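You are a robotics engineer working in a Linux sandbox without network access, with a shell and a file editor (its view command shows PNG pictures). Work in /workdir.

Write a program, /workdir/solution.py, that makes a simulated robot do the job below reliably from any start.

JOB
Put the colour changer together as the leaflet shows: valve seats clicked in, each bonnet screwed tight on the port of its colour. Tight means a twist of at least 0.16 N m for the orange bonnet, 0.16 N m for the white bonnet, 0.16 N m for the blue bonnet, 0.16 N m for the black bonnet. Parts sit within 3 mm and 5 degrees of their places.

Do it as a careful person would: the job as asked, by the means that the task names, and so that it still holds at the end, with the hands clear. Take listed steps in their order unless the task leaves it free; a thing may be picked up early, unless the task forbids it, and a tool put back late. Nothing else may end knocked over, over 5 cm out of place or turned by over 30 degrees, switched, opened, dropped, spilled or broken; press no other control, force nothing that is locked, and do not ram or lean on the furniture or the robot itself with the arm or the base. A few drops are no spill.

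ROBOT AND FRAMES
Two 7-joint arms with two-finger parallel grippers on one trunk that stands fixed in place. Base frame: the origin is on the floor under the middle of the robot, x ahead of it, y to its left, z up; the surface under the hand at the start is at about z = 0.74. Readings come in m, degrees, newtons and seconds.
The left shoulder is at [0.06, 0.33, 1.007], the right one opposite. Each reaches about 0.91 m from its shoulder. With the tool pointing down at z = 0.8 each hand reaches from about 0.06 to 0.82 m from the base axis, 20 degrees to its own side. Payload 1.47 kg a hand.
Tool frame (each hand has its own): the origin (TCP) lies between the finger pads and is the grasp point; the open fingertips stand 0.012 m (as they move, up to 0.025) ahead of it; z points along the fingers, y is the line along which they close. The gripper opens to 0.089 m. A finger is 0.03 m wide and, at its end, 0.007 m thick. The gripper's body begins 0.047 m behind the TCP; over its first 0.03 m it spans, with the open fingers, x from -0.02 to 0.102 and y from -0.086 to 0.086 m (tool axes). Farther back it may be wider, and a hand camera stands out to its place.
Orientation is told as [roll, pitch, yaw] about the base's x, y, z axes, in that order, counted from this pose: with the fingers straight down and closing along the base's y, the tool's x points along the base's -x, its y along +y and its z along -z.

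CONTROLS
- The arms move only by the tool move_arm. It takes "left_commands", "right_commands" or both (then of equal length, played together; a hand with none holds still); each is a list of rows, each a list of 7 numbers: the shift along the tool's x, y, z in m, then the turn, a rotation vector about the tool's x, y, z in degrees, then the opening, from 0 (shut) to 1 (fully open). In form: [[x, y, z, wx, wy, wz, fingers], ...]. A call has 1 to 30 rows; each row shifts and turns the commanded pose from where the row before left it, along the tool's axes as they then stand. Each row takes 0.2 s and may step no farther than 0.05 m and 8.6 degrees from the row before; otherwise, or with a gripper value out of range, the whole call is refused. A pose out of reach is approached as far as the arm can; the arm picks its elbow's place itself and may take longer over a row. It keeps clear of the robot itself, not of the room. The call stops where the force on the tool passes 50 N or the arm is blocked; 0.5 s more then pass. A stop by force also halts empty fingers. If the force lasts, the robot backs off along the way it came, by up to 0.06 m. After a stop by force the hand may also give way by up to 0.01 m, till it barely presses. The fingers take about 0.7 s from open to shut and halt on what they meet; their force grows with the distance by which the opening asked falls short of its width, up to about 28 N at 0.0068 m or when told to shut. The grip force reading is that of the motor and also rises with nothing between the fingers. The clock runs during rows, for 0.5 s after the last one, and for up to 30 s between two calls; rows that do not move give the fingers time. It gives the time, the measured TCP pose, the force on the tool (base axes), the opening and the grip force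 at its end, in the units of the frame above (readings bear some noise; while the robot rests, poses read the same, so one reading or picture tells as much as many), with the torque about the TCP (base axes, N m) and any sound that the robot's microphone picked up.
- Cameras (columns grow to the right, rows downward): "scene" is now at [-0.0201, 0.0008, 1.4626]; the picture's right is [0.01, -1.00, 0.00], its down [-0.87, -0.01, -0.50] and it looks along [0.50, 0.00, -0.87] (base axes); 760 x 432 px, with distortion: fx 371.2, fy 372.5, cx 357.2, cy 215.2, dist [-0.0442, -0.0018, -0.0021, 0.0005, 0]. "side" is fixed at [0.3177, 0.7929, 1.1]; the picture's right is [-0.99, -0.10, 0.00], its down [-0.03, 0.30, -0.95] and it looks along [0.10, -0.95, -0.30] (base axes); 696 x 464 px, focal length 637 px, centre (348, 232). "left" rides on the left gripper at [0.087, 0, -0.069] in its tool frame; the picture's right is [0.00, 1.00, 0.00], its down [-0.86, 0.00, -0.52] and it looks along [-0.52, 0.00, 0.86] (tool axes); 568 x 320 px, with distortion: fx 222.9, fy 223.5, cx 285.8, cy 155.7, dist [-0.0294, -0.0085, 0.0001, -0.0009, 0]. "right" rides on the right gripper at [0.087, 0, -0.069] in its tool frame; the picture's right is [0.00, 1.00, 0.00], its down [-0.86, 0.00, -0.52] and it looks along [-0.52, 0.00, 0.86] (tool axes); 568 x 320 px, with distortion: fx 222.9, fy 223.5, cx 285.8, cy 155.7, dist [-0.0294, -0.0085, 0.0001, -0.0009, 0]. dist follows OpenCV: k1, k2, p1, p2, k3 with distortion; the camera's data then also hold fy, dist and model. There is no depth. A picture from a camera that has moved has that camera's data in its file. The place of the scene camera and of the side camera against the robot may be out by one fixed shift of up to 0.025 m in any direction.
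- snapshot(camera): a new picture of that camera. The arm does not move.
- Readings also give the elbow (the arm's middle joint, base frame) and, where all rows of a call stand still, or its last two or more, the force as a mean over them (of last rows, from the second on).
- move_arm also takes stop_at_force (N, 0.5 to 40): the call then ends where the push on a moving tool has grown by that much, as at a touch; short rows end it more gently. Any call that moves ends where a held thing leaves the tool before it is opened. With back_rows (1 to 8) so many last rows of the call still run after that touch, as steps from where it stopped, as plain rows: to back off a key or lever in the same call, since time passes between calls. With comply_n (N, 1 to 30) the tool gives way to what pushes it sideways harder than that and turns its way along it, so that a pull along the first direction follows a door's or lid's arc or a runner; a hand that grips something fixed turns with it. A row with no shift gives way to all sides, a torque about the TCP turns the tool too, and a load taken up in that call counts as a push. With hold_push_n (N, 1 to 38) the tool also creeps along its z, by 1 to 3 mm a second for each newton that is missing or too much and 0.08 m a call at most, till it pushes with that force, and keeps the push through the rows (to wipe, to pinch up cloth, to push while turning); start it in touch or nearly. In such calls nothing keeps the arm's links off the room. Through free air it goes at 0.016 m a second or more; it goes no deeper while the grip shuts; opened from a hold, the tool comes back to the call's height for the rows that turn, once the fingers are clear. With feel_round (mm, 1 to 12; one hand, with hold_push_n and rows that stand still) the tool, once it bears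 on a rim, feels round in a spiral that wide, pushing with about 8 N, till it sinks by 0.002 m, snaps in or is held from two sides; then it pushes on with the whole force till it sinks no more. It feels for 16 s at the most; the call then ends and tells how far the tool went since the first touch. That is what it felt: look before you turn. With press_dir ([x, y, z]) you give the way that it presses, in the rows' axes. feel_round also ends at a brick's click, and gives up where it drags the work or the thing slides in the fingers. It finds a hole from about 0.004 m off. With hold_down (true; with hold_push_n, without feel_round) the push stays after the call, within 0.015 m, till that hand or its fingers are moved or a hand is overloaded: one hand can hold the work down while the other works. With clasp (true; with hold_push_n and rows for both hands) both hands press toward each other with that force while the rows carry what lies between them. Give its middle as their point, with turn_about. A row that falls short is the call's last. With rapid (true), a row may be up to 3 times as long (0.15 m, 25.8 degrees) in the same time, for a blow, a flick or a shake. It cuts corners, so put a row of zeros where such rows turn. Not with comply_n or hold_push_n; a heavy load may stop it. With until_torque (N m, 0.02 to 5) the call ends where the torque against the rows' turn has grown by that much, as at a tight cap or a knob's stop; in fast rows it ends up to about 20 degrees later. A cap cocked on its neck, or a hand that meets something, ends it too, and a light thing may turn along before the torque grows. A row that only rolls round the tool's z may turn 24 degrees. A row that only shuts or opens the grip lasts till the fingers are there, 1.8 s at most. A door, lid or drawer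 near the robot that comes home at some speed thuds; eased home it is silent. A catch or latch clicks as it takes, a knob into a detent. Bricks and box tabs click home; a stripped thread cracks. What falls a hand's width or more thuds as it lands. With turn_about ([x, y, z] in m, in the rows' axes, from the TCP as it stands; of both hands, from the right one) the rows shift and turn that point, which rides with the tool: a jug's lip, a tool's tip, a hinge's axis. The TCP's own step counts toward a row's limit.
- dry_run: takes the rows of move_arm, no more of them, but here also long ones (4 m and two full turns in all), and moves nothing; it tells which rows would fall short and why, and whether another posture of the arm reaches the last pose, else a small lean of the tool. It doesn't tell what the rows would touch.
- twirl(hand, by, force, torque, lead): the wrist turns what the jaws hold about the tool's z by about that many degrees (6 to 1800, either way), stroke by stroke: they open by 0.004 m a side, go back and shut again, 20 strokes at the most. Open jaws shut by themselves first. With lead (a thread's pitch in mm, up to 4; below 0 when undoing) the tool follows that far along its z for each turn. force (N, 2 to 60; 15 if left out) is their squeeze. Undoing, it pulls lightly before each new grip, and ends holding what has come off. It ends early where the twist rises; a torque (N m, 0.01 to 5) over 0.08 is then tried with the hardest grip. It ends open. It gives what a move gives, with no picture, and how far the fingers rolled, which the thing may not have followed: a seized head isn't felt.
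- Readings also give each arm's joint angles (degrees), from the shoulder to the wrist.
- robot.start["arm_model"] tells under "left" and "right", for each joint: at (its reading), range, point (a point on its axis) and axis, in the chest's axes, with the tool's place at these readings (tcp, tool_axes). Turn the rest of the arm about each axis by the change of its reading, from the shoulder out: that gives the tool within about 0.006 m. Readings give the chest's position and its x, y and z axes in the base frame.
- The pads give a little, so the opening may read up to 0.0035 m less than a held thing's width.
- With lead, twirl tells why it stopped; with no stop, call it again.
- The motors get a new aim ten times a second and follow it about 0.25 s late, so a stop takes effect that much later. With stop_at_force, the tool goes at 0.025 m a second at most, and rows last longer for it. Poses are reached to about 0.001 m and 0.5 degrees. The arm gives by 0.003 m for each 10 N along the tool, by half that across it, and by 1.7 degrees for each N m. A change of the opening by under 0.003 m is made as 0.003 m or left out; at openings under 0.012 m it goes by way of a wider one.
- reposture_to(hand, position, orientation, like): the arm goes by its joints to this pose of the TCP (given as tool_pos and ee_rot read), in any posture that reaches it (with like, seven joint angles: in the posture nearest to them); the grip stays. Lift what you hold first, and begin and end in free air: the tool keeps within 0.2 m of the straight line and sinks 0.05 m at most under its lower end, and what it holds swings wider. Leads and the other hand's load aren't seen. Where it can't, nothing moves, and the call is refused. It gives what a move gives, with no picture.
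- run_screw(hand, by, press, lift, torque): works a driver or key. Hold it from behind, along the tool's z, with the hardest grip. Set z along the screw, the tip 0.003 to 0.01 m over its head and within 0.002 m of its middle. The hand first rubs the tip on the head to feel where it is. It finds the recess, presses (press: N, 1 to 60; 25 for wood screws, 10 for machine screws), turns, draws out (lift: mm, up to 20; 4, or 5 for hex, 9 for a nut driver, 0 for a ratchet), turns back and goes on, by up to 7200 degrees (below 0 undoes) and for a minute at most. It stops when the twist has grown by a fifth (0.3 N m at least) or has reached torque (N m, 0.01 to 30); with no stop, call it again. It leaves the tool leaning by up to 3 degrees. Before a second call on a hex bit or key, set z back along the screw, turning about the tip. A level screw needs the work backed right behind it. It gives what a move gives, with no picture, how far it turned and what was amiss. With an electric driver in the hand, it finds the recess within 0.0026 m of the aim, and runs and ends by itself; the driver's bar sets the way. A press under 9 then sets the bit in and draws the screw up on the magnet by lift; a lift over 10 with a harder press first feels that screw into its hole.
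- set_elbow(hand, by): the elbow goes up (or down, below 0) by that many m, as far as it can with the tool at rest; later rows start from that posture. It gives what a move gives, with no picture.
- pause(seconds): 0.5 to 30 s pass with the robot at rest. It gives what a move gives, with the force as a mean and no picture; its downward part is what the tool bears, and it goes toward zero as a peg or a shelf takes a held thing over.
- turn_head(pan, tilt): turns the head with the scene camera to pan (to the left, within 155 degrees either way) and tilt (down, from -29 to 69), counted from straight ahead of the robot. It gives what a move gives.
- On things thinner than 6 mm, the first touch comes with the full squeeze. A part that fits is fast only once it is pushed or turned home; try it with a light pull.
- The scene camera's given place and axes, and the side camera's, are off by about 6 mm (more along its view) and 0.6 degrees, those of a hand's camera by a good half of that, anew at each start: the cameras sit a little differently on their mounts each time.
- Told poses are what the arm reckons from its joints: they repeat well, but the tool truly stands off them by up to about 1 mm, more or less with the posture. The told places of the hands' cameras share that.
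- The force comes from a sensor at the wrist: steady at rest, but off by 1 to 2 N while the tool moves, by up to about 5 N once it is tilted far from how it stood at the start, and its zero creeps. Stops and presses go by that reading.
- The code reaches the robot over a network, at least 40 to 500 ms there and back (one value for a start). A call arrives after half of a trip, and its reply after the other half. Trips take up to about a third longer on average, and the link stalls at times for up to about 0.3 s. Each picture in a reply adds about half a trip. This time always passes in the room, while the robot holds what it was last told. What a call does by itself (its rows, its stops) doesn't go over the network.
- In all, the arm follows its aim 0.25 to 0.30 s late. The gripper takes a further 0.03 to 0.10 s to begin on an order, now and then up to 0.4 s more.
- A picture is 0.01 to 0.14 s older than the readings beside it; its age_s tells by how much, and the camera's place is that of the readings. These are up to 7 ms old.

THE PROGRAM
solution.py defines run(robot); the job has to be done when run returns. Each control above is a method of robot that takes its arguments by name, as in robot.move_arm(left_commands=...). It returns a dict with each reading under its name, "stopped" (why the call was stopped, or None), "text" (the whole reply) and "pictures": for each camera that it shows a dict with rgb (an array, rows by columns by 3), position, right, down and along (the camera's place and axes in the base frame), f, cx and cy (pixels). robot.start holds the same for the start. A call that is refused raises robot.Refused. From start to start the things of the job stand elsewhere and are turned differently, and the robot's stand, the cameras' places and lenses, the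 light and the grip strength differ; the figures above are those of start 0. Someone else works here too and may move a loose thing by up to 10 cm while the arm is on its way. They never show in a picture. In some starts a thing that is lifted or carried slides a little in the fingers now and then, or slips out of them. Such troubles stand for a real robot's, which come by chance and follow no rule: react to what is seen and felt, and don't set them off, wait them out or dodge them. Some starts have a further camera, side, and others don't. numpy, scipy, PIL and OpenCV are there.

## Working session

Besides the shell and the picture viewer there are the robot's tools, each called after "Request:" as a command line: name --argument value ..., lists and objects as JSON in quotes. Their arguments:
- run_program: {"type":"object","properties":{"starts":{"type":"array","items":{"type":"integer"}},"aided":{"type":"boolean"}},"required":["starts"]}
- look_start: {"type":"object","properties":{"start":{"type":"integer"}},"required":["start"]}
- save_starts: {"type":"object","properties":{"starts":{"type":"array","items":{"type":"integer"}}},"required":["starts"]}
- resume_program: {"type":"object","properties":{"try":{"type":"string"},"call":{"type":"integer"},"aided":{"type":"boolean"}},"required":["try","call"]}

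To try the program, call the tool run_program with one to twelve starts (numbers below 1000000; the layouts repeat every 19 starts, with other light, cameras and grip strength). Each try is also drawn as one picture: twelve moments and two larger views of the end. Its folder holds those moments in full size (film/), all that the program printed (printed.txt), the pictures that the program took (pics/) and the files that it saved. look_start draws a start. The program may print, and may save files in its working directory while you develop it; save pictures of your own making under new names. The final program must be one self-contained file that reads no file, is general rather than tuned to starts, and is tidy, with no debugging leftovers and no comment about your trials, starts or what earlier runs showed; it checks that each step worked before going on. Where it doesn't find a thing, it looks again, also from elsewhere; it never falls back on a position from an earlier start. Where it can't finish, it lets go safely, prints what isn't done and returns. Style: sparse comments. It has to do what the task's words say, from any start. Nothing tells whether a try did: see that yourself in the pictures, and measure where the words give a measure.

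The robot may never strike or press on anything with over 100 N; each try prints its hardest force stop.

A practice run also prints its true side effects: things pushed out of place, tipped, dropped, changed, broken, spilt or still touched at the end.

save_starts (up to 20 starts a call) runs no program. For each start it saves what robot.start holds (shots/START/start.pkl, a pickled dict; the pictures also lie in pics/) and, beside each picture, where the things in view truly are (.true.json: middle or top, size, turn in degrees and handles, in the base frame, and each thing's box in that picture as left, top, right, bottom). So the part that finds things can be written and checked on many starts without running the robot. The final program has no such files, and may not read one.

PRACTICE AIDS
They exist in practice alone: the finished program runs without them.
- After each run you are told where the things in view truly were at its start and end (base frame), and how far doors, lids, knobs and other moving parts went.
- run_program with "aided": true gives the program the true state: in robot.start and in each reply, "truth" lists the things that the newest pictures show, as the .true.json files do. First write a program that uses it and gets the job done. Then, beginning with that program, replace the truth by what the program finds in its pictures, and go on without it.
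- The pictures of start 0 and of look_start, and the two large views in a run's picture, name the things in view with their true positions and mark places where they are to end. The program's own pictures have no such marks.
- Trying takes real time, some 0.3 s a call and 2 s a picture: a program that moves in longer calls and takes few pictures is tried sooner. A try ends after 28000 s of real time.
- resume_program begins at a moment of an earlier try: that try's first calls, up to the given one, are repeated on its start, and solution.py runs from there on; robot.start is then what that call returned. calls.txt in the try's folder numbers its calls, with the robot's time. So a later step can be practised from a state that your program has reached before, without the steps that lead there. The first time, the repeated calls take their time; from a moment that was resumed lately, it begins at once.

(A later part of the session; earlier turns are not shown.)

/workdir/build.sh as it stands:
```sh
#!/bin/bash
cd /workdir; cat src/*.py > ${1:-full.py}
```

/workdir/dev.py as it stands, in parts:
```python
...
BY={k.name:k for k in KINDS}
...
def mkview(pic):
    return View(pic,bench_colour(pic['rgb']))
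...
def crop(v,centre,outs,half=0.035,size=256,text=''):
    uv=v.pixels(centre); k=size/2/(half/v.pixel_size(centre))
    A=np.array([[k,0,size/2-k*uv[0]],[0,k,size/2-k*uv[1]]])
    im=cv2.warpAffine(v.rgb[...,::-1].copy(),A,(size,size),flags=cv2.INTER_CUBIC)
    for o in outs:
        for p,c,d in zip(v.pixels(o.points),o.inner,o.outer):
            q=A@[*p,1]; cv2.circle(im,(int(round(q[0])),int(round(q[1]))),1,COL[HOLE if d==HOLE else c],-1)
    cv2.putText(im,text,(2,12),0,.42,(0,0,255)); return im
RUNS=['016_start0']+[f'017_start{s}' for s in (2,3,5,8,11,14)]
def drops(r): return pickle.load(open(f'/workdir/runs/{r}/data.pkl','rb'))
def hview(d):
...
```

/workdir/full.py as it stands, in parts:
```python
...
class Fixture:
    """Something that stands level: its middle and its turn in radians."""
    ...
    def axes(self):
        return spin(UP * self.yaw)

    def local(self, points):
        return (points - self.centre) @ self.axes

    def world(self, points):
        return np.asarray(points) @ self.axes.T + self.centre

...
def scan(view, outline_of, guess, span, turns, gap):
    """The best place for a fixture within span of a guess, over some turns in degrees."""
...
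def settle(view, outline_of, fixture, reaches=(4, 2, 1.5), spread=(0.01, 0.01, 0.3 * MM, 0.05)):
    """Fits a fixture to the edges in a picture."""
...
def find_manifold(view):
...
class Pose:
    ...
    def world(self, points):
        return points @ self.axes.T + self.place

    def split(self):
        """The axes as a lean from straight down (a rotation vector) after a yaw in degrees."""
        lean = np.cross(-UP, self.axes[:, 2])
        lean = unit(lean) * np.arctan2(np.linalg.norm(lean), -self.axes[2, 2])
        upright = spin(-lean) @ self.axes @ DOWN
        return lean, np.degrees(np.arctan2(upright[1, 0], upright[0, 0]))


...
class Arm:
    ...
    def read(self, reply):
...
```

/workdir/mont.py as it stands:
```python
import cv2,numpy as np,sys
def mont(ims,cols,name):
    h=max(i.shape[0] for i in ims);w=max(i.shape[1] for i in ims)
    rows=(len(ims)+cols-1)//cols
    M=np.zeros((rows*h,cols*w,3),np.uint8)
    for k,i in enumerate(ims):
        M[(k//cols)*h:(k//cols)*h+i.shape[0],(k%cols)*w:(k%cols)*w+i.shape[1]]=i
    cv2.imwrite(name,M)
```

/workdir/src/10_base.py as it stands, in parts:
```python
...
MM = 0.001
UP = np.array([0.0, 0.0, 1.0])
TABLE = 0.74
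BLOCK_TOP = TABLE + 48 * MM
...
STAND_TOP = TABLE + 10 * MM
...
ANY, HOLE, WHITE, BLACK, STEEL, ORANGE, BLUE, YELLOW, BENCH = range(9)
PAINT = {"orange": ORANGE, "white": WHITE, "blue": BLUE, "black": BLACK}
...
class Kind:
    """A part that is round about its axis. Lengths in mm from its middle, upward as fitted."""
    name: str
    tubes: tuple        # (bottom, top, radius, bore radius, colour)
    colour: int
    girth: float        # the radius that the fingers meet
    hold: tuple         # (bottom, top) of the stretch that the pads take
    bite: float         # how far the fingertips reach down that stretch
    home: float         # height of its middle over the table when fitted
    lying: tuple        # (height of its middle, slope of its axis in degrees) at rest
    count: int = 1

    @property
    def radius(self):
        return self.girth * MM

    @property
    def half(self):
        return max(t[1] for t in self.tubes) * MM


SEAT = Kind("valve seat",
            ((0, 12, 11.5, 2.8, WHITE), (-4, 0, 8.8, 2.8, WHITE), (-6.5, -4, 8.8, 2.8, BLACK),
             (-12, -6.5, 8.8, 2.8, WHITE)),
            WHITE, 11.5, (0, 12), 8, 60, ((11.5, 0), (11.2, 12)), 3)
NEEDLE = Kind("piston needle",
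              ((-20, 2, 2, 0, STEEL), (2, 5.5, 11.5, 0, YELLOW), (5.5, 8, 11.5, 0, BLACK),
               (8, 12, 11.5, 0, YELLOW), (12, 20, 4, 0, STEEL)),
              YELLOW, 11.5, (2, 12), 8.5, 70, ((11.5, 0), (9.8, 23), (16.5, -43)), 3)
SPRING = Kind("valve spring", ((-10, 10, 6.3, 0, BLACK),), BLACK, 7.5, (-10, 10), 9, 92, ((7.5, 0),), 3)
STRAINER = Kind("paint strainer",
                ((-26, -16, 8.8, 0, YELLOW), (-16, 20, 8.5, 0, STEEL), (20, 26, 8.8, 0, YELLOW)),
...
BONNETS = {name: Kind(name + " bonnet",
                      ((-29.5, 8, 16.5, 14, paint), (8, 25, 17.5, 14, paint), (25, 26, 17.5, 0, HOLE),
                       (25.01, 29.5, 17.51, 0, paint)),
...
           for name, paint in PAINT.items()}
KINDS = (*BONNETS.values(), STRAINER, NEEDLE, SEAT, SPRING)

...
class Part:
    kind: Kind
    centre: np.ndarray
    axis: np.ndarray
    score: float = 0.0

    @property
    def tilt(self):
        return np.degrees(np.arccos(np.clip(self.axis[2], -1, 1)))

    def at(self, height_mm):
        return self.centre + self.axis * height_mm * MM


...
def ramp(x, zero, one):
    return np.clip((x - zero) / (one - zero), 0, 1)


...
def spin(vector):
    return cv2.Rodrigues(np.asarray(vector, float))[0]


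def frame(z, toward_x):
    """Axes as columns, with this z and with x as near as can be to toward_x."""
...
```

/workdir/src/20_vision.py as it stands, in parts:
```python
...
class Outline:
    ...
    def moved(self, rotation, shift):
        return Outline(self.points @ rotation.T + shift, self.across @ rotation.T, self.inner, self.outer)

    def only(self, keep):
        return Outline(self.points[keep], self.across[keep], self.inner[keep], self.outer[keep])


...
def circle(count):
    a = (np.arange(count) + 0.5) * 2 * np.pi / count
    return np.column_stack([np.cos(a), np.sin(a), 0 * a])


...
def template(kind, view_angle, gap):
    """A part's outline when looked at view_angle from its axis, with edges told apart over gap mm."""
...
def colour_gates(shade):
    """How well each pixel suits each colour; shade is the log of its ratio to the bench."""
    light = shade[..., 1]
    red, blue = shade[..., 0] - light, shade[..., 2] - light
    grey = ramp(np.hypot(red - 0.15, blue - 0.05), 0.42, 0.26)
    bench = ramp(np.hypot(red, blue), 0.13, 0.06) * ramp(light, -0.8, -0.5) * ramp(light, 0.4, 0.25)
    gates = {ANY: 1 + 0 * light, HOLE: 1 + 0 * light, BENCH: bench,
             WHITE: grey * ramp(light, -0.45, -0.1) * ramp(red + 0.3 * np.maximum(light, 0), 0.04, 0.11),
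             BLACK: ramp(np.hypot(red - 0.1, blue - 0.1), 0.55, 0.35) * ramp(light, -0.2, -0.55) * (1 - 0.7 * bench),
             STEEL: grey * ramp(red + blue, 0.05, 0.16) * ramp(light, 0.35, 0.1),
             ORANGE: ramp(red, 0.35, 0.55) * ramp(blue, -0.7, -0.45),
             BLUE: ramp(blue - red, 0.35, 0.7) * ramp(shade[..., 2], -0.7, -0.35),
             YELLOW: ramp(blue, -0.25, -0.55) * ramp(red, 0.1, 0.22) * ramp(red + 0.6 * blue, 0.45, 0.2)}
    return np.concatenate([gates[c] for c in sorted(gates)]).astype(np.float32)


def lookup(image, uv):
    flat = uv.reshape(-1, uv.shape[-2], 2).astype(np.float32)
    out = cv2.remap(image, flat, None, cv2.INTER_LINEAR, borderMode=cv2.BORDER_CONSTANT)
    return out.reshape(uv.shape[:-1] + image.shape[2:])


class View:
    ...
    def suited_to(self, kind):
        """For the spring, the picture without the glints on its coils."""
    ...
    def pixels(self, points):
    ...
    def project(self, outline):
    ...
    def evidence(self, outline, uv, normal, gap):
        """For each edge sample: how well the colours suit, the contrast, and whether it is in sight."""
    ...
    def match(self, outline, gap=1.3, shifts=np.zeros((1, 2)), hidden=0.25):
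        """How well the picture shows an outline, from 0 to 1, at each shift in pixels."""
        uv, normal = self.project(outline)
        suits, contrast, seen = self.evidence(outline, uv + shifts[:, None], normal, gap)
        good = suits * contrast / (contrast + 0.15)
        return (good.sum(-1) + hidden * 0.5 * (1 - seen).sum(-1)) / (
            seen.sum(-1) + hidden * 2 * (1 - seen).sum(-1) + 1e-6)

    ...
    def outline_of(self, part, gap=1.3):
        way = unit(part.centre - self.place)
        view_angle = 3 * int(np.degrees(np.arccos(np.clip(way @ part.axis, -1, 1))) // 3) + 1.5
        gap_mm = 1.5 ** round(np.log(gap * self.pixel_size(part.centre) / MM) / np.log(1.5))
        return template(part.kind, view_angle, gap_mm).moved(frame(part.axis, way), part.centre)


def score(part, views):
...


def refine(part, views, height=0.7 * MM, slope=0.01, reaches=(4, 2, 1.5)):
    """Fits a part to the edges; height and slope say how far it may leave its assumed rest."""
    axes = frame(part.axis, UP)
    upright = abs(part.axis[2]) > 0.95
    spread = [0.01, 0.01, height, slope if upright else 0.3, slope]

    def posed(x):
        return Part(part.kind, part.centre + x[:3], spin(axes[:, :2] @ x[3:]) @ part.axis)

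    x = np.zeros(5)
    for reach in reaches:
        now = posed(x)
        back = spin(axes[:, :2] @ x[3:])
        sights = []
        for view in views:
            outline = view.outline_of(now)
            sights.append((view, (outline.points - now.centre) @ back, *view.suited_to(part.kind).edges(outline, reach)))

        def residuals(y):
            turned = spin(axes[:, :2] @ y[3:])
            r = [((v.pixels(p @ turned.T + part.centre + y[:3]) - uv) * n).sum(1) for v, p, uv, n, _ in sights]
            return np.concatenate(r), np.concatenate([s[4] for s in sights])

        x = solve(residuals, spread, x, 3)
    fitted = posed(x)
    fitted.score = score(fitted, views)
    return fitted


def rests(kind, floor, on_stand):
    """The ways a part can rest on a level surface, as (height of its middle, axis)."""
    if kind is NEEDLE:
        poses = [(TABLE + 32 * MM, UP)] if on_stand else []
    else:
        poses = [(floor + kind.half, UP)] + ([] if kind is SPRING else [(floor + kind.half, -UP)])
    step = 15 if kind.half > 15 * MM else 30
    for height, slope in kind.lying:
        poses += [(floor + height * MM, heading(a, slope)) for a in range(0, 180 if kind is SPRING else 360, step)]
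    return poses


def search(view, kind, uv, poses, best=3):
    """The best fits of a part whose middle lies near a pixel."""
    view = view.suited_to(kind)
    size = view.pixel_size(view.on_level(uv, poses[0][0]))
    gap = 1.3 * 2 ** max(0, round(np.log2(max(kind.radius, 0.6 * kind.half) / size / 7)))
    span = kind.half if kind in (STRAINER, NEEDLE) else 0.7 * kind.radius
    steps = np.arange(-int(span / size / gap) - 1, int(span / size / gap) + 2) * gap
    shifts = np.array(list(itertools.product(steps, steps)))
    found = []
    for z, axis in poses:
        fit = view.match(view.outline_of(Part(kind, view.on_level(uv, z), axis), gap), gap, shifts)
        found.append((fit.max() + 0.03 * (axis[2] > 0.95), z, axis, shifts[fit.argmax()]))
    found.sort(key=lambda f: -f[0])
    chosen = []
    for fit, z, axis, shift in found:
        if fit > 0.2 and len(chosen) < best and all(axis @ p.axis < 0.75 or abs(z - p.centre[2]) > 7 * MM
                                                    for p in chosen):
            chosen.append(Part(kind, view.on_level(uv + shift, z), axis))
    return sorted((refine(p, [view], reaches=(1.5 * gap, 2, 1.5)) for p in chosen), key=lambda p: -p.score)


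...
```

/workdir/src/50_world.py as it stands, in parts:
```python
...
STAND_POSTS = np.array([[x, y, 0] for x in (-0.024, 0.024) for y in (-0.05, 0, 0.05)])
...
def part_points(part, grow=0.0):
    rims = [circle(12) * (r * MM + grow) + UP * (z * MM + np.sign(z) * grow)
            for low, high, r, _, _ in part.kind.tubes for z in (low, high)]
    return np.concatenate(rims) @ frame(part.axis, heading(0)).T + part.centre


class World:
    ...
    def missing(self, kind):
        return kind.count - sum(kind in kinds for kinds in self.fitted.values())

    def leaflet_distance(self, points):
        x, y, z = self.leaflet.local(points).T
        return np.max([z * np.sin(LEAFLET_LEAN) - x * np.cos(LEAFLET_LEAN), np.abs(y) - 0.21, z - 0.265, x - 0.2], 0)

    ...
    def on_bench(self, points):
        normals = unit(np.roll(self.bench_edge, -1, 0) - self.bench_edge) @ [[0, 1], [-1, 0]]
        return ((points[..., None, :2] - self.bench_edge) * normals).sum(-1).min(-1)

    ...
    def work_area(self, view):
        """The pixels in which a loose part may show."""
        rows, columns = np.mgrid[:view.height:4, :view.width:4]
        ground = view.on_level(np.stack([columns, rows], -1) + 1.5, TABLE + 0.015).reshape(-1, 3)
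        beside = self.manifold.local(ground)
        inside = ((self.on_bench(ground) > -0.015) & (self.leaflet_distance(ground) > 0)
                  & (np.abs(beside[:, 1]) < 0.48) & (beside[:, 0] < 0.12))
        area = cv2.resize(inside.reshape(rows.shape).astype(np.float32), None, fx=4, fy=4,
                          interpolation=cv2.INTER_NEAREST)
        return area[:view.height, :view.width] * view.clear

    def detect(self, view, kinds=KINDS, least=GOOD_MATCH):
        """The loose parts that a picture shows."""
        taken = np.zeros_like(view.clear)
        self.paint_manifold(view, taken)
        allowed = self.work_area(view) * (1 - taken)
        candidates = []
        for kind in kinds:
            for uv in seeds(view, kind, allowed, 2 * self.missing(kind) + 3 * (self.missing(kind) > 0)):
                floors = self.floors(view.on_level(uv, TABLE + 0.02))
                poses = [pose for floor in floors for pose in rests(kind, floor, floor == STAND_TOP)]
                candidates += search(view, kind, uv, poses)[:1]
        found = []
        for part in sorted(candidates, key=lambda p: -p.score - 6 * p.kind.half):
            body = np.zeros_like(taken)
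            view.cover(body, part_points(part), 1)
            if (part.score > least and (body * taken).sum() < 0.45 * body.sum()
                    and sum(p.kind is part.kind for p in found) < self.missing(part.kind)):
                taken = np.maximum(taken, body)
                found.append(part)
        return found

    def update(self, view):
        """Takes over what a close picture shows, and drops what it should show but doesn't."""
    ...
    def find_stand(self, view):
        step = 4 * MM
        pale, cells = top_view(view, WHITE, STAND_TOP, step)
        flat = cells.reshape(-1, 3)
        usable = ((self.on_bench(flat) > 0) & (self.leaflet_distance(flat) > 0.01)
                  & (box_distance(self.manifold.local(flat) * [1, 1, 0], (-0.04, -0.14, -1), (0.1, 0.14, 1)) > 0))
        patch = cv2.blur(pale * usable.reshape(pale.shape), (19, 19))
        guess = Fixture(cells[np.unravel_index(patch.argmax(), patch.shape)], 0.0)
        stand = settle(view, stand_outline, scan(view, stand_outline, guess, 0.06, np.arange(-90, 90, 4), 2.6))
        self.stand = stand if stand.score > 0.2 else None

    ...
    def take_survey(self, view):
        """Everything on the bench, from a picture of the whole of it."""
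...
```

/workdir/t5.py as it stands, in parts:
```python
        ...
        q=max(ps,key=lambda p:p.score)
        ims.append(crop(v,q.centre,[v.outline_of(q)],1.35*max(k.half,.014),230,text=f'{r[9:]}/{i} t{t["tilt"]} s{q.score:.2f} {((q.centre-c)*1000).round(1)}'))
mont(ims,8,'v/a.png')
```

```bash
cd /workdir; python3 - <<'E'
s=open('src/10_base.py').read()
a=s.index('SEAT = Kind'); b=s.index('KINDS =')
s=s[:a]+'''SEAT = Kind("valve seat",
            ((0, 12, 11.5, 2.3, WHITE), (-5.5, 0, 8.8, 2.3, WHITE), (-7.4, -5.5, 8.8, 2.3, BLACK),
             (-12, -7.4, 8.8, 2.3, WHITE)),
            WHITE, 11.5, (0, 12), 8, 60, ((11.5, 0), (10, 11)), 3)
NEEDLE = Kind("piston needle",
              ((-20, 2, 1.6, 0, STEEL), (2, 5.7, 11.3, 0, YELLOW), (5.7, 7.4, 11.3, 0, BLACK),
               (7.4, 11, 11.3, 0, YELLOW), (11, 20, 3.4, 0, STEEL)),
              YELLOW, 11.5, (2, 11), 7.5, 70, ((11.3, -2), (9.5, 25), (16, -45)), 3)
SPRING = Kind("valve spring", ((-10, 10, 6.5, 0, BLACK),), BLACK, 7.5, (-10, 10), 9, 91.5, ((7.5, 0),), 3)
STRAINER = Kind("paint strainer",
                ((-26, -14.2, 8.6, 0, YELLOW), (-14.2, 20, 8.5, 0, STEEL), (20, 26, 8.6, 0, YELLOW)),
                YELLOW, 8.8, (-26, 26), 14, 74, ((8.8, 0),))
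BONNETS = {name: Kind(name + " bonnet",
                      ((-29.5, 8, 17, 14, paint), (8, 25, 17.6, 14, paint), (25, 26, 17.5, 0, HOLE),
                       (25.01, 29.5, 17.6, 0, paint)),
                      paint, 17.5, (8, 29.5), 18, 77.5, ((17.5, 0),))
           for name, paint in PAINT.items()}
'''+s[b:]
s=s.replace('''    def at(self''','''    @property
    def merit(self):
        """Its score, less an allowance for resting in an unusual way."""
        if self.kind in BONNETS.values() or self.tilt < 5:
            return self.score
        return self.score - (0.06 if self.tilt < 110 else 0.12)

    def at(self''')
open('src/10_base.py','w').write(s)
s=open('src/20_vision.py').read()
s=s.replace("key=lambda p: -p.score)","key=lambda p: -p.merit)").replace("0.03 * (axis[2] > 0.95)","0.08 * (axis[2] > 0.95)")
open('src/20_vision.py','w').write(s)
s=open('src/50_world.py').read()
s=s.replace('''        found = []
        for part in sorted(candidates, key=lambda p: -p.score - 6 * p.kind.half):''','''            if self.stand and kind in (NEEDLE, SPRING) and self.missing(kind):
                for post in self.stand.world(STAND_POSTS):
                    part = Part(kind, post * [1, 1, 0] + UP * rests(kind, STAND_TOP, True)[0][0], UP)
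                    if lookup(view.clear, view.pixels(part.centre[None]))[0]:
                        candidates.append(refine(part, [view]))
        found = []
        for part in sorted(candidates, key=lambda p: -p.merit - 6 * p.kind.half):''')
open('src/50_world.py','w').write(s)
E
cat >> dev.py <<'E'
def world_of(D):
    v=mkview(D[0]['pic']); W=World(); m=find_manifold(v); m=settle(v,ring_outline,m,(2,1.5),(.02,.02,.02,.05))
    tm=np.array([min((.488,.538,.588,.638),key=lambda a:abs(a-m.centre[0])),min((-.04,.01,.06,.11),key=lambda a:abs(a-m.centre[1])),BLOCK_TOP])
    sh=tm-m.centre; v.place=v.place+sh; W.manifold=Fixture(tm,0.); W.take_survey(v); return W,v,sh
def judge(v,found,T,tag,ims,stat,far=.33,tol=.008):
    TT=[t for t in T if t['name'] in BY]; used=set()
    for t in TT:
        c=np.array(t['centre']); k=BY[t['name']]
        m=[p for p in found if p.kind is k and np.linalg.norm(p.centre-c)<tol]
        if m:
            p=m[0]; used.add(id(p)); tl=min(p.tilt,180-p.tilt)-min(t['tilt'],180-t['tilt']) if k is SPRING or 'bonn' in k.name else p.tilt-t['tilt']
            if abs(tl)<25: stat.setdefault(k.name.split()[-1]+' ok',[]).append(p.score); continue
            why='pose'
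        else:
            pts=part_points(Part(k,c,UP),.008)
            if np.linalg.norm(c-v.place)>far or lookup(v.clear,v.pixels(pts)).min()<.5: continue
            why='miss'
        stat.setdefault(k.name.split()[-1]+' '+why,[]).append(0)
        near=[p for p in found if np.linalg.norm(p.centre-c)<.03]
        ims.append(crop(v,c,[v.outline_of(p) for p in near],.04,150,f'{tag} {why} {k.name.split()[-1][:3]}{t["tilt"]}'))
    for p in found:
        if id(p) not in used and np.linalg.norm(p.centre-v.place)<far and not any(t['name']==p.kind.name and np.linalg.norm(p.centre-t['centre'])<.03 for t in TT):
            stat.setdefault(p.kind.name.split()[-1]+' false',[]).append(p.score)
            ims.append(crop(v,p.centre,[v.outline_of(p)],.04,150,f'{tag} F {p.kind.name.split()[-1][:3]}{p.score:.2f}'))
def report(stat):
    for k in sorted(stat): print(k,len(stat[k]),np.percentile(stat[k],[0,10,50,90]).round(2) if max(stat[k]) else '')
E
cat > t7.py <<'E'
from dev import *
import sys
ims=[];stat={}; t0=time.time(); n=0
for r in RUNS:
    D=drops(r); W,v,sh=world_of(D)
    if sys.argv[1]=='s':
        judge(v,W.loose,D[0]['truth'],r[9:],ims,stat,9,.012); print(r,W.leaflet.score,W.stand)
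        v=mkview(D[-1]['pic']); v.place=v.place+sh; W.take_survey(v); judge(v,W.loose,D[-1]['truth'],r[9:]+'e',ims,stat,9,.012); n+=2
    else:
        for i,d in enumerate(D):
            if d['tag'] in('pre','close') and i%3==int(sys.argv[2]):
                v=hview(d); W.loose=[]; judge(v,W.update(v),d['truth'],f'{r[9:]}/{i}',ims,stat); n+=1
report(stat); print((time.time()-t0)/n,n); mont(ims[:96],12,'v/a.png')
E
python3 t7.py s
```

```text
016_start0 0.68591976 Fixture(centre=array([ 0.8155, -0.1567,  0.75  ]), yaw=np.float64(-0.25476722297796695), score=np.float32(0.30058458))
017_start2 0.74932206 Fixture(centre=array([ 0.374 , -0.0415,  0.75  ]), yaw=np.float64(0.004394477138133075), score=np.float32(0.5719369))
017_start3 0.61478436 Fixture(centre=array([ 0.4664, -0.2049,  0.75  ]), yaw=np.float64(0.03292255290346992), score=np.float32(0.5164264))
017_start5 0.71316785 Fixture(centre=array([ 0.4789, -0.1597,  0.75  ]), yaw=np.float64(-0.06842970915880581), score=np.float32(0.5407772))
017_start8 0.68601984 Fixture(centre=array([0.8762, 0.1575, 0.75  ]), yaw=np.float64(-0.23267811755258092), score=np.float32(0.22324856))
017_start11 0.65881 Fixture(centre=array([0.8429, 0.2383, 0.75  ]), yaw=np.float64(-1.3295863793595144), score=np.float32(0.3157892))
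017_start14 0.7174629 Fixture(centre=array([ 0.3363, -0.1066,  0.75  ]), yaw=np.float64(-0.22015383148902287), score=np.float32(0.5609238))
bonnet false 8 [0.68 0.7  0.76 0.8 ]
bonnet miss 4 
bonnet ok 48 [0.64 0.67 0.76 0.8 ]
needle false 18 [0.4  0.43 0.49 0.51]
needle miss 36 
needle ok 2 [0.44 0.44 0.44 0.45]
seat false 9 [0.36 0.37 0.44 0.65]
seat miss 6 
seat ok 30 [0.49 0.52 0.57 0.71]
seat pose 3 
spring false 18 [0.34 0.36 0.41 0.51]
spring miss 15 
spring ok 22 [0.3  0.34 0.46 0.57]
spring pose 2 
strainer false 3 [0.3  0.34 0.47 0.47]
strainer miss 2 
strainer ok 11 [0.37 0.37 0.41 0.46]
3.0745210477284024 14
```

View /workdir/v/a.png

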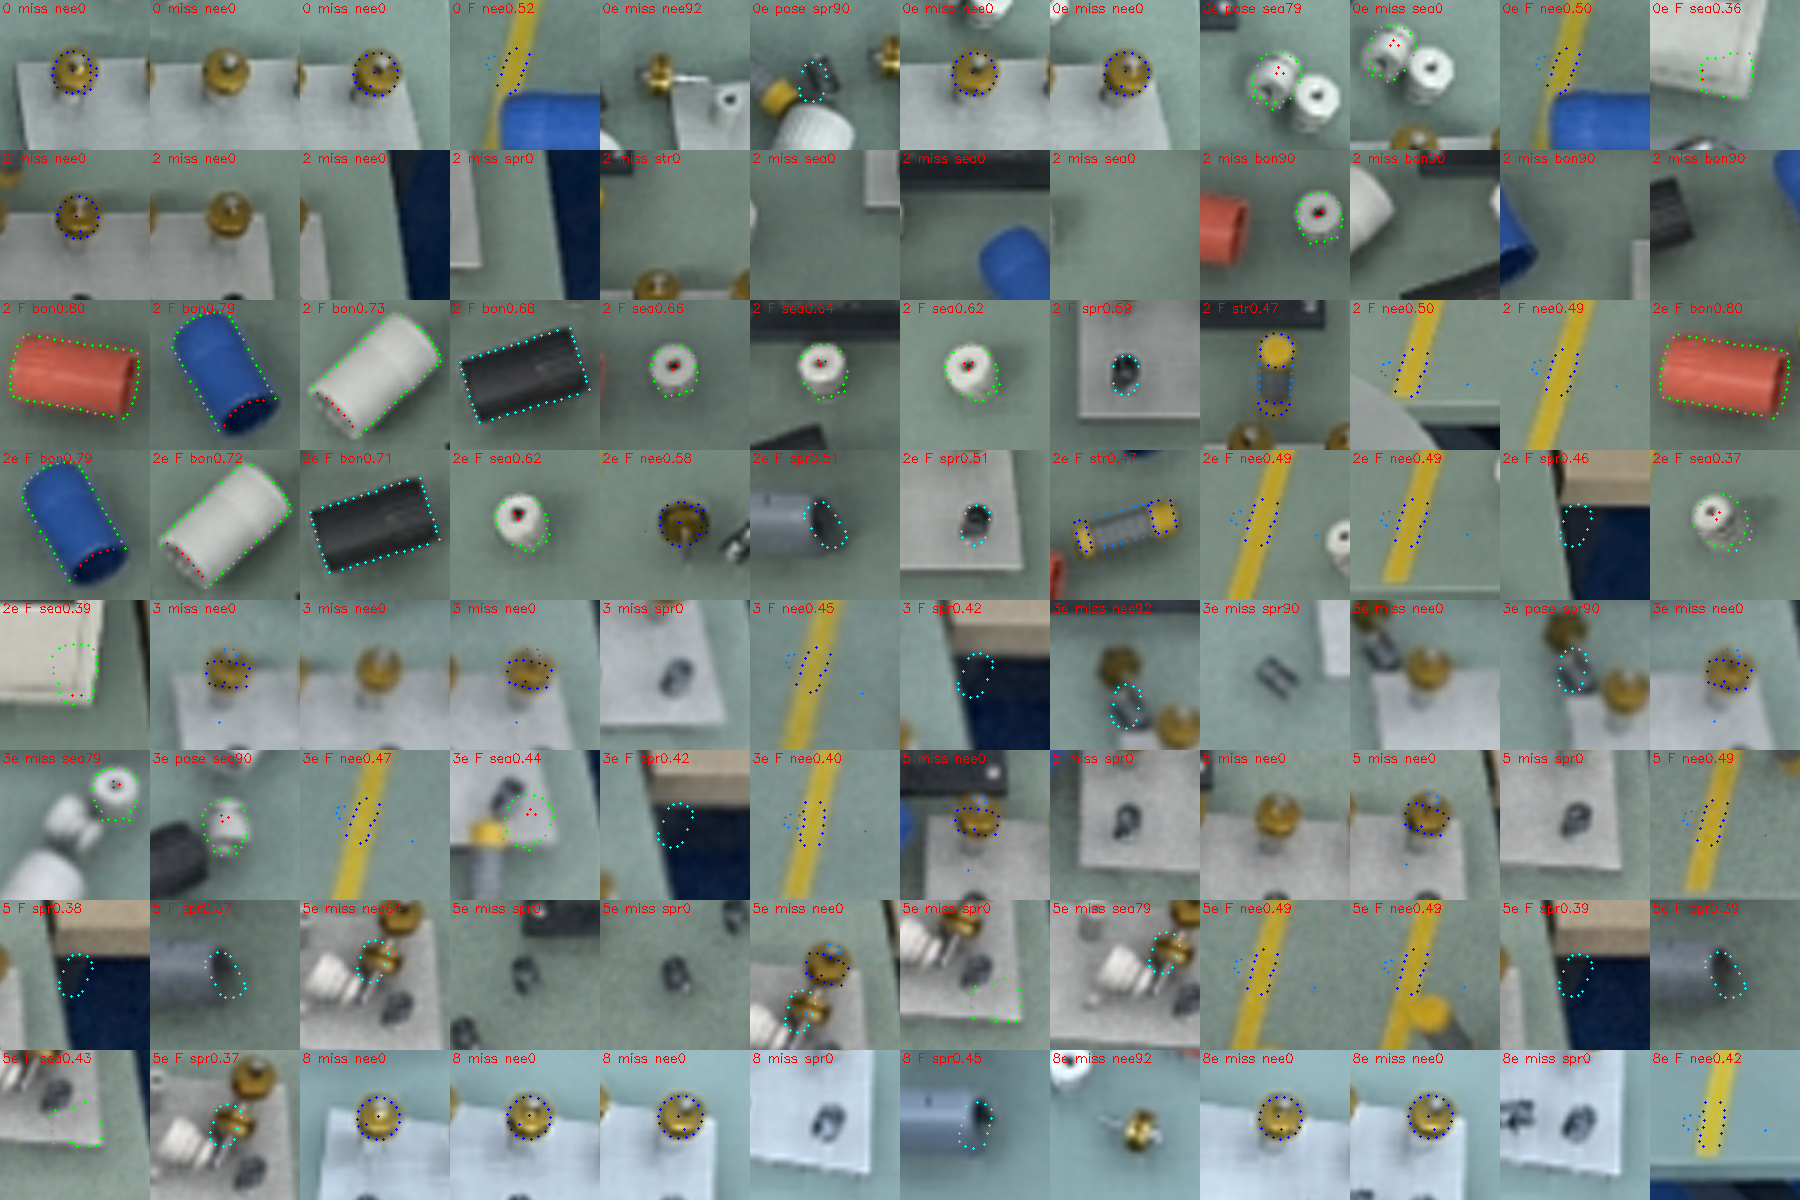

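```bash
cd /workdir; python3 - <<'E'
s=open('src/10_base.py').read()
s=s.replace('''    score: float = 0.0

    @property
    def tilt''','''    score: float = 0.0
    sunk_to: float = 0.0    # the height below which it is hidden in a post or a port

    @property
    def tilt''')
s=s.replace('''            return self.score
''','''            return self.score + 0.12 * (self.sunk_to > 0)
''')
open('src/10_base.py','w').write(s)
s=open('src/20_vision.py').read()
s=s.replace(" * ramp(light, 0.35, 0.1),",",")
s=s.replace('''        return template(part.kind, view_angle, gap_mm).moved(frame(part.axis, way), part.centre)


def score(part, views):
    return float(np.mean([v.suited_to(part.kind).match(v.outline_of(part))[0] for v in views]))
''','''        outline = template(part.kind, view_angle, gap_mm).moved(frame(part.axis, way), part.centre)
        return outline.only(outline.points[:, 2] > part.sunk_to)

    def score(self, part):
        """How well a part shows, with weight on its weakest side."""
        view, outline = self.suited_to(part.kind), self.outline_of(part)
        uv, normal = view.project(outline)
        suits, contrast, seen = (e[0] for e in view.evidence(outline, uv[None], normal, 1.3))
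        good = suits * contrast / (contrast + 0.15)
        mean = (good.sum() + 0.12 * (1 - seen).sum()) / (seen.sum() + 0.5 * (1 - seen).sum() + 1e-6)
        sides = (circle(8)[:, :2] @ normal.T > 0.75) * (outline.outer == ANY)
        weakest = np.sort((sides @ good + mean) / (sides @ seen + 1))[:2].mean()
        return float(0.6 * mean + 0.4 * min(weakest, mean))
''')
s=s.replace("    fitted.score = score(fitted, views)","    fitted.score = float(np.mean([view.score(fitted) for view in views]))")
s=s.replace("spin(axes[:, :2] @ x[3:]) @ part.axis)","spin(axes[:, :2] @ x[3:]) @ part.axis, 0.0, part.sunk_to)")
s=s.replace('''def rests(kind, floor, on_stand):
    """The ways a part can rest on a level surface, as (height of its middle, axis)."""
    if kind is NEEDLE:
        poses = [(TABLE + 32 * MM, UP)] if on_stand else []
    else:
        poses = [(floor + kind.half, UP)] + ([] if kind is SPRING else [(floor + kind.half, -UP)])
''','''def rests(kind, floor):
    """The ways a part can rest on a level surface, as (height of its middle, axis)."""
    poses = [(floor + kind.half, axis) for axis in {NEEDLE: (), SPRING: (UP,)}.get(kind, (UP, -UP))]
''')
open('src/20_vision.py','w').write(s)
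s=open('src/50_world.py').read()
s=s.replace("rests(kind, floor, floor == STAND_TOP)]","rests(kind, floor)]")
s=s.replace('''                for post in self.stand.world(STAND_POSTS):
                    part = Part(kind, post * [1, 1, 0] + UP * rests(kind, STAND_TOP, True)[0][0], UP)
                    if lookup(view.clear, view.pixels(part.centre[None]))[0]:
                        candidates.append(refine(part, [view]))
''','''                rise, hidden = (22 * MM, 23 * MM) if kind is NEEDLE else (10 * MM, -1 * MM)
                for post in self.stand.world(STAND_POSTS):
                    if lookup(view.clear, view.pixels(post[None] + UP * rise))[0]:
                        part = refine(Part(kind, post + UP * rise, UP, sunk_to=STAND_TOP + hidden), [view])
                        candidates += [part] * int(np.linalg.norm((part.centre - post)[:2]) < 6 * MM)
''')
s=s.replace('''        usable = ((self.on_bench(flat) > 0) & (self.leaflet_distance(flat) > 0.01)
''','''        usable = ((self.on_bench(flat) > 0) & (self.leaflet.local(flat)[:, 0] < -0.01)
''')
s=s.replace("(self.on_bench(ground) > -0.015) & (self.leaflet_distance(ground) > 0)","(self.on_bench(ground) > -0.012) & (self.leaflet_distance(ground) > 0.008)")
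open('src/50_world.py','w').write(s)
s=open('dev.py').read()
s=s.replace("    sh=tm-m.centre;","    if any(d.get('err') is not None for d in D):\n        d=[d for d in D if d['tag']=='cal'][1]; q=scan(mkview(d['pic']),ring_outline,m,.04,(0,),5.2).centre; tm[1]=min((-.04,.01,.06,.11),key=lambda a:abs(a-q[1]))\n    sh=tm-m.centre;")
open('dev.py','w').write(s)
E
python3 t7.py s
```

```text
016_start0 0.68591976 Fixture(centre=array([ 0.3135, -0.1968,  0.75  ]), yaw=np.float64(0.04127462590560407), score=np.float32(0.52843994))
017_start2 0.74932206 Fixture(centre=array([ 0.374 , -0.0915,  0.75  ]), yaw=np.float64(0.00426878738820604), score=np.float32(0.5718524))
017_start3 0.61478436 Fixture(centre=array([ 0.4664, -0.2049,  0.75  ]), yaw=np.float64(0.03292255290346992), score=np.float32(0.5164264))
017_start5 0.71316785 Fixture(centre=array([ 0.4789, -0.1597,  0.75  ]), yaw=np.float64(-0.06842970915880581), score=np.float32(0.5407772))
017_start8 0.68601984 Fixture(centre=array([ 0.3915, -0.1799,  0.75  ]), yaw=np.float64(-0.17299278428287307), score=np.float32(0.5573945))
017_start11 0.65881 Fixture(centre=array([ 0.3014, -0.1205,  0.75  ]), yaw=np.float64(0.02033353345814612), score=np.float32(0.58681834))
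017_start14 0.7174629 Fixture(centre=array([ 0.3363, -0.1066,  0.75  ]), yaw=np.float64(-0.22015383148902287), score=np.float32(0.5609238))
bonnet false 4 [0.66 0.66 0.73 0.79]
bonnet ok 52 [0.57 0.62 0.74 0.8 ]
needle false 11 [0.32 0.33 0.37 0.43]
needle miss 8 
needle ok 30 [0.24 0.26 0.34 0.38]
seat false 5 [0.33 0.34 0.36 0.48]
seat miss 2 
seat ok 32 [0.42 0.45 0.52 0.68]
seat pose 5 
spring false 10 [0.26 0.28 0.34 0.41]
spring miss 7 
spring ok 29 [0.22 0.24 0.33 0.43]
spring pose 3 
strainer false 1 [0.4 0.4 0.4 0.4]
strainer ok 13 [0.26 0.33 0.36 0.44]
3.511047295161656 14
```

View /workdir/v/a.png

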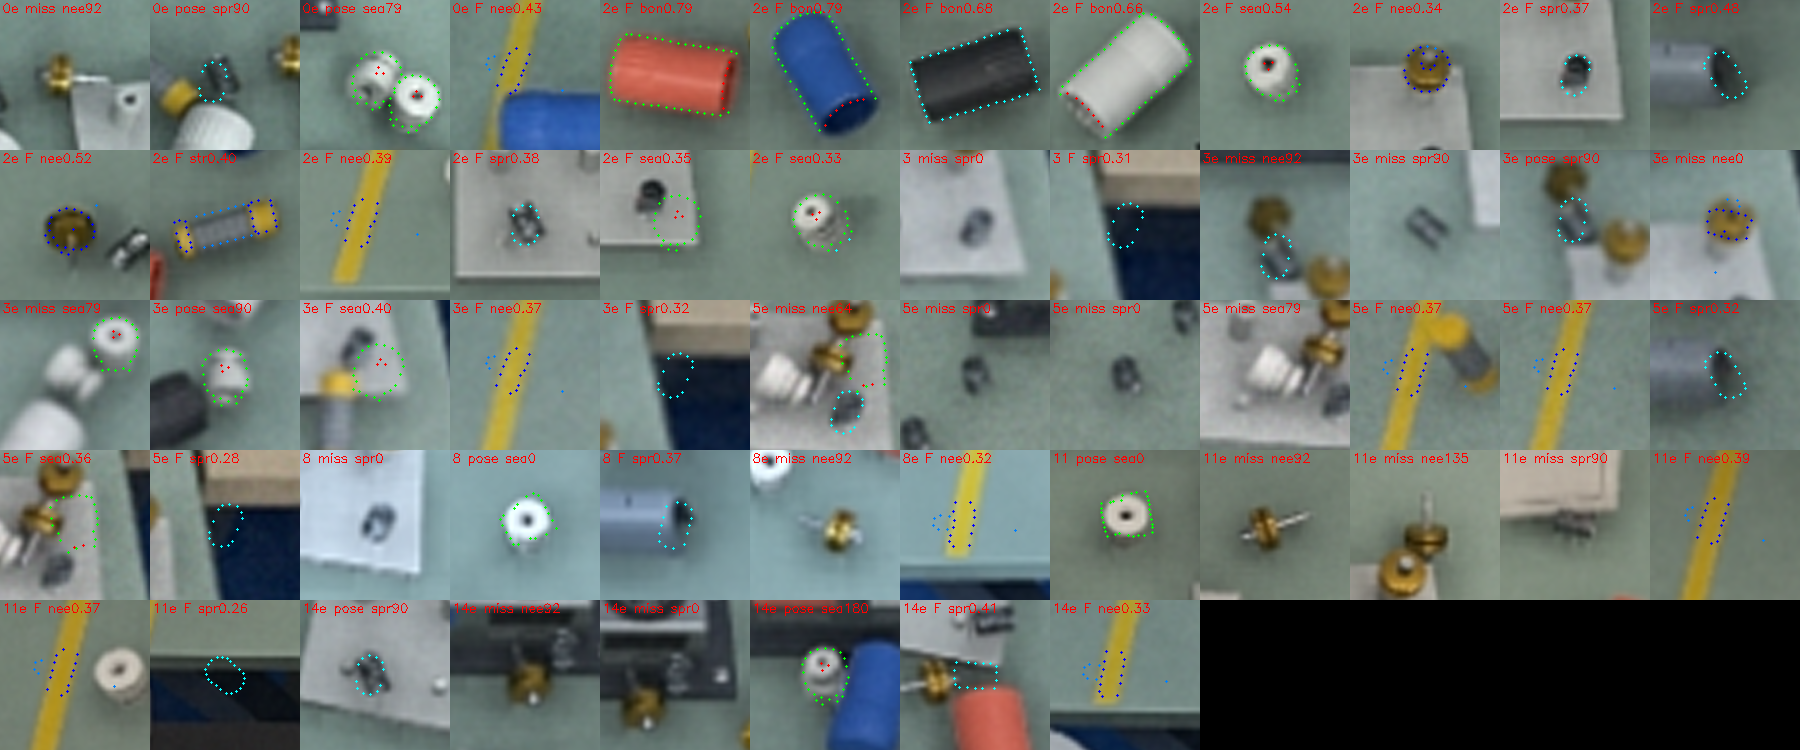

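```bash
cd /workdir; sed -i 's/^def judge(v,found,T,tag,ims,stat,far=.33,tol=.008):/def judge(v,found,T,tag,ims,stat,far=.3,tol=.008):\n    if not T: return/' dev.py; python3 t7.py h 0
```

```text
bonnet false 14 [0.3  0.3  0.34 0.43]
bonnet miss 8 
bonnet ok 46 [0.3  0.35 0.48 0.67]
needle false 4 [0.47 0.5  0.58 0.63]
needle miss 10 
needle ok 52 [0.31 0.36 0.45 0.55]
needle pose 5 
seat miss 11 
seat ok 19 [0.3  0.32 0.45 0.61]
spring false 12 [0.3  0.3  0.33 0.39]
spring miss 20 
spring ok 38 [0.3  0.31 0.4  0.53]
spring pose 4 
strainer miss 3 
strainer ok 9 [0.33 0.38 0.42 0.45]
3.370966254053889 37
```

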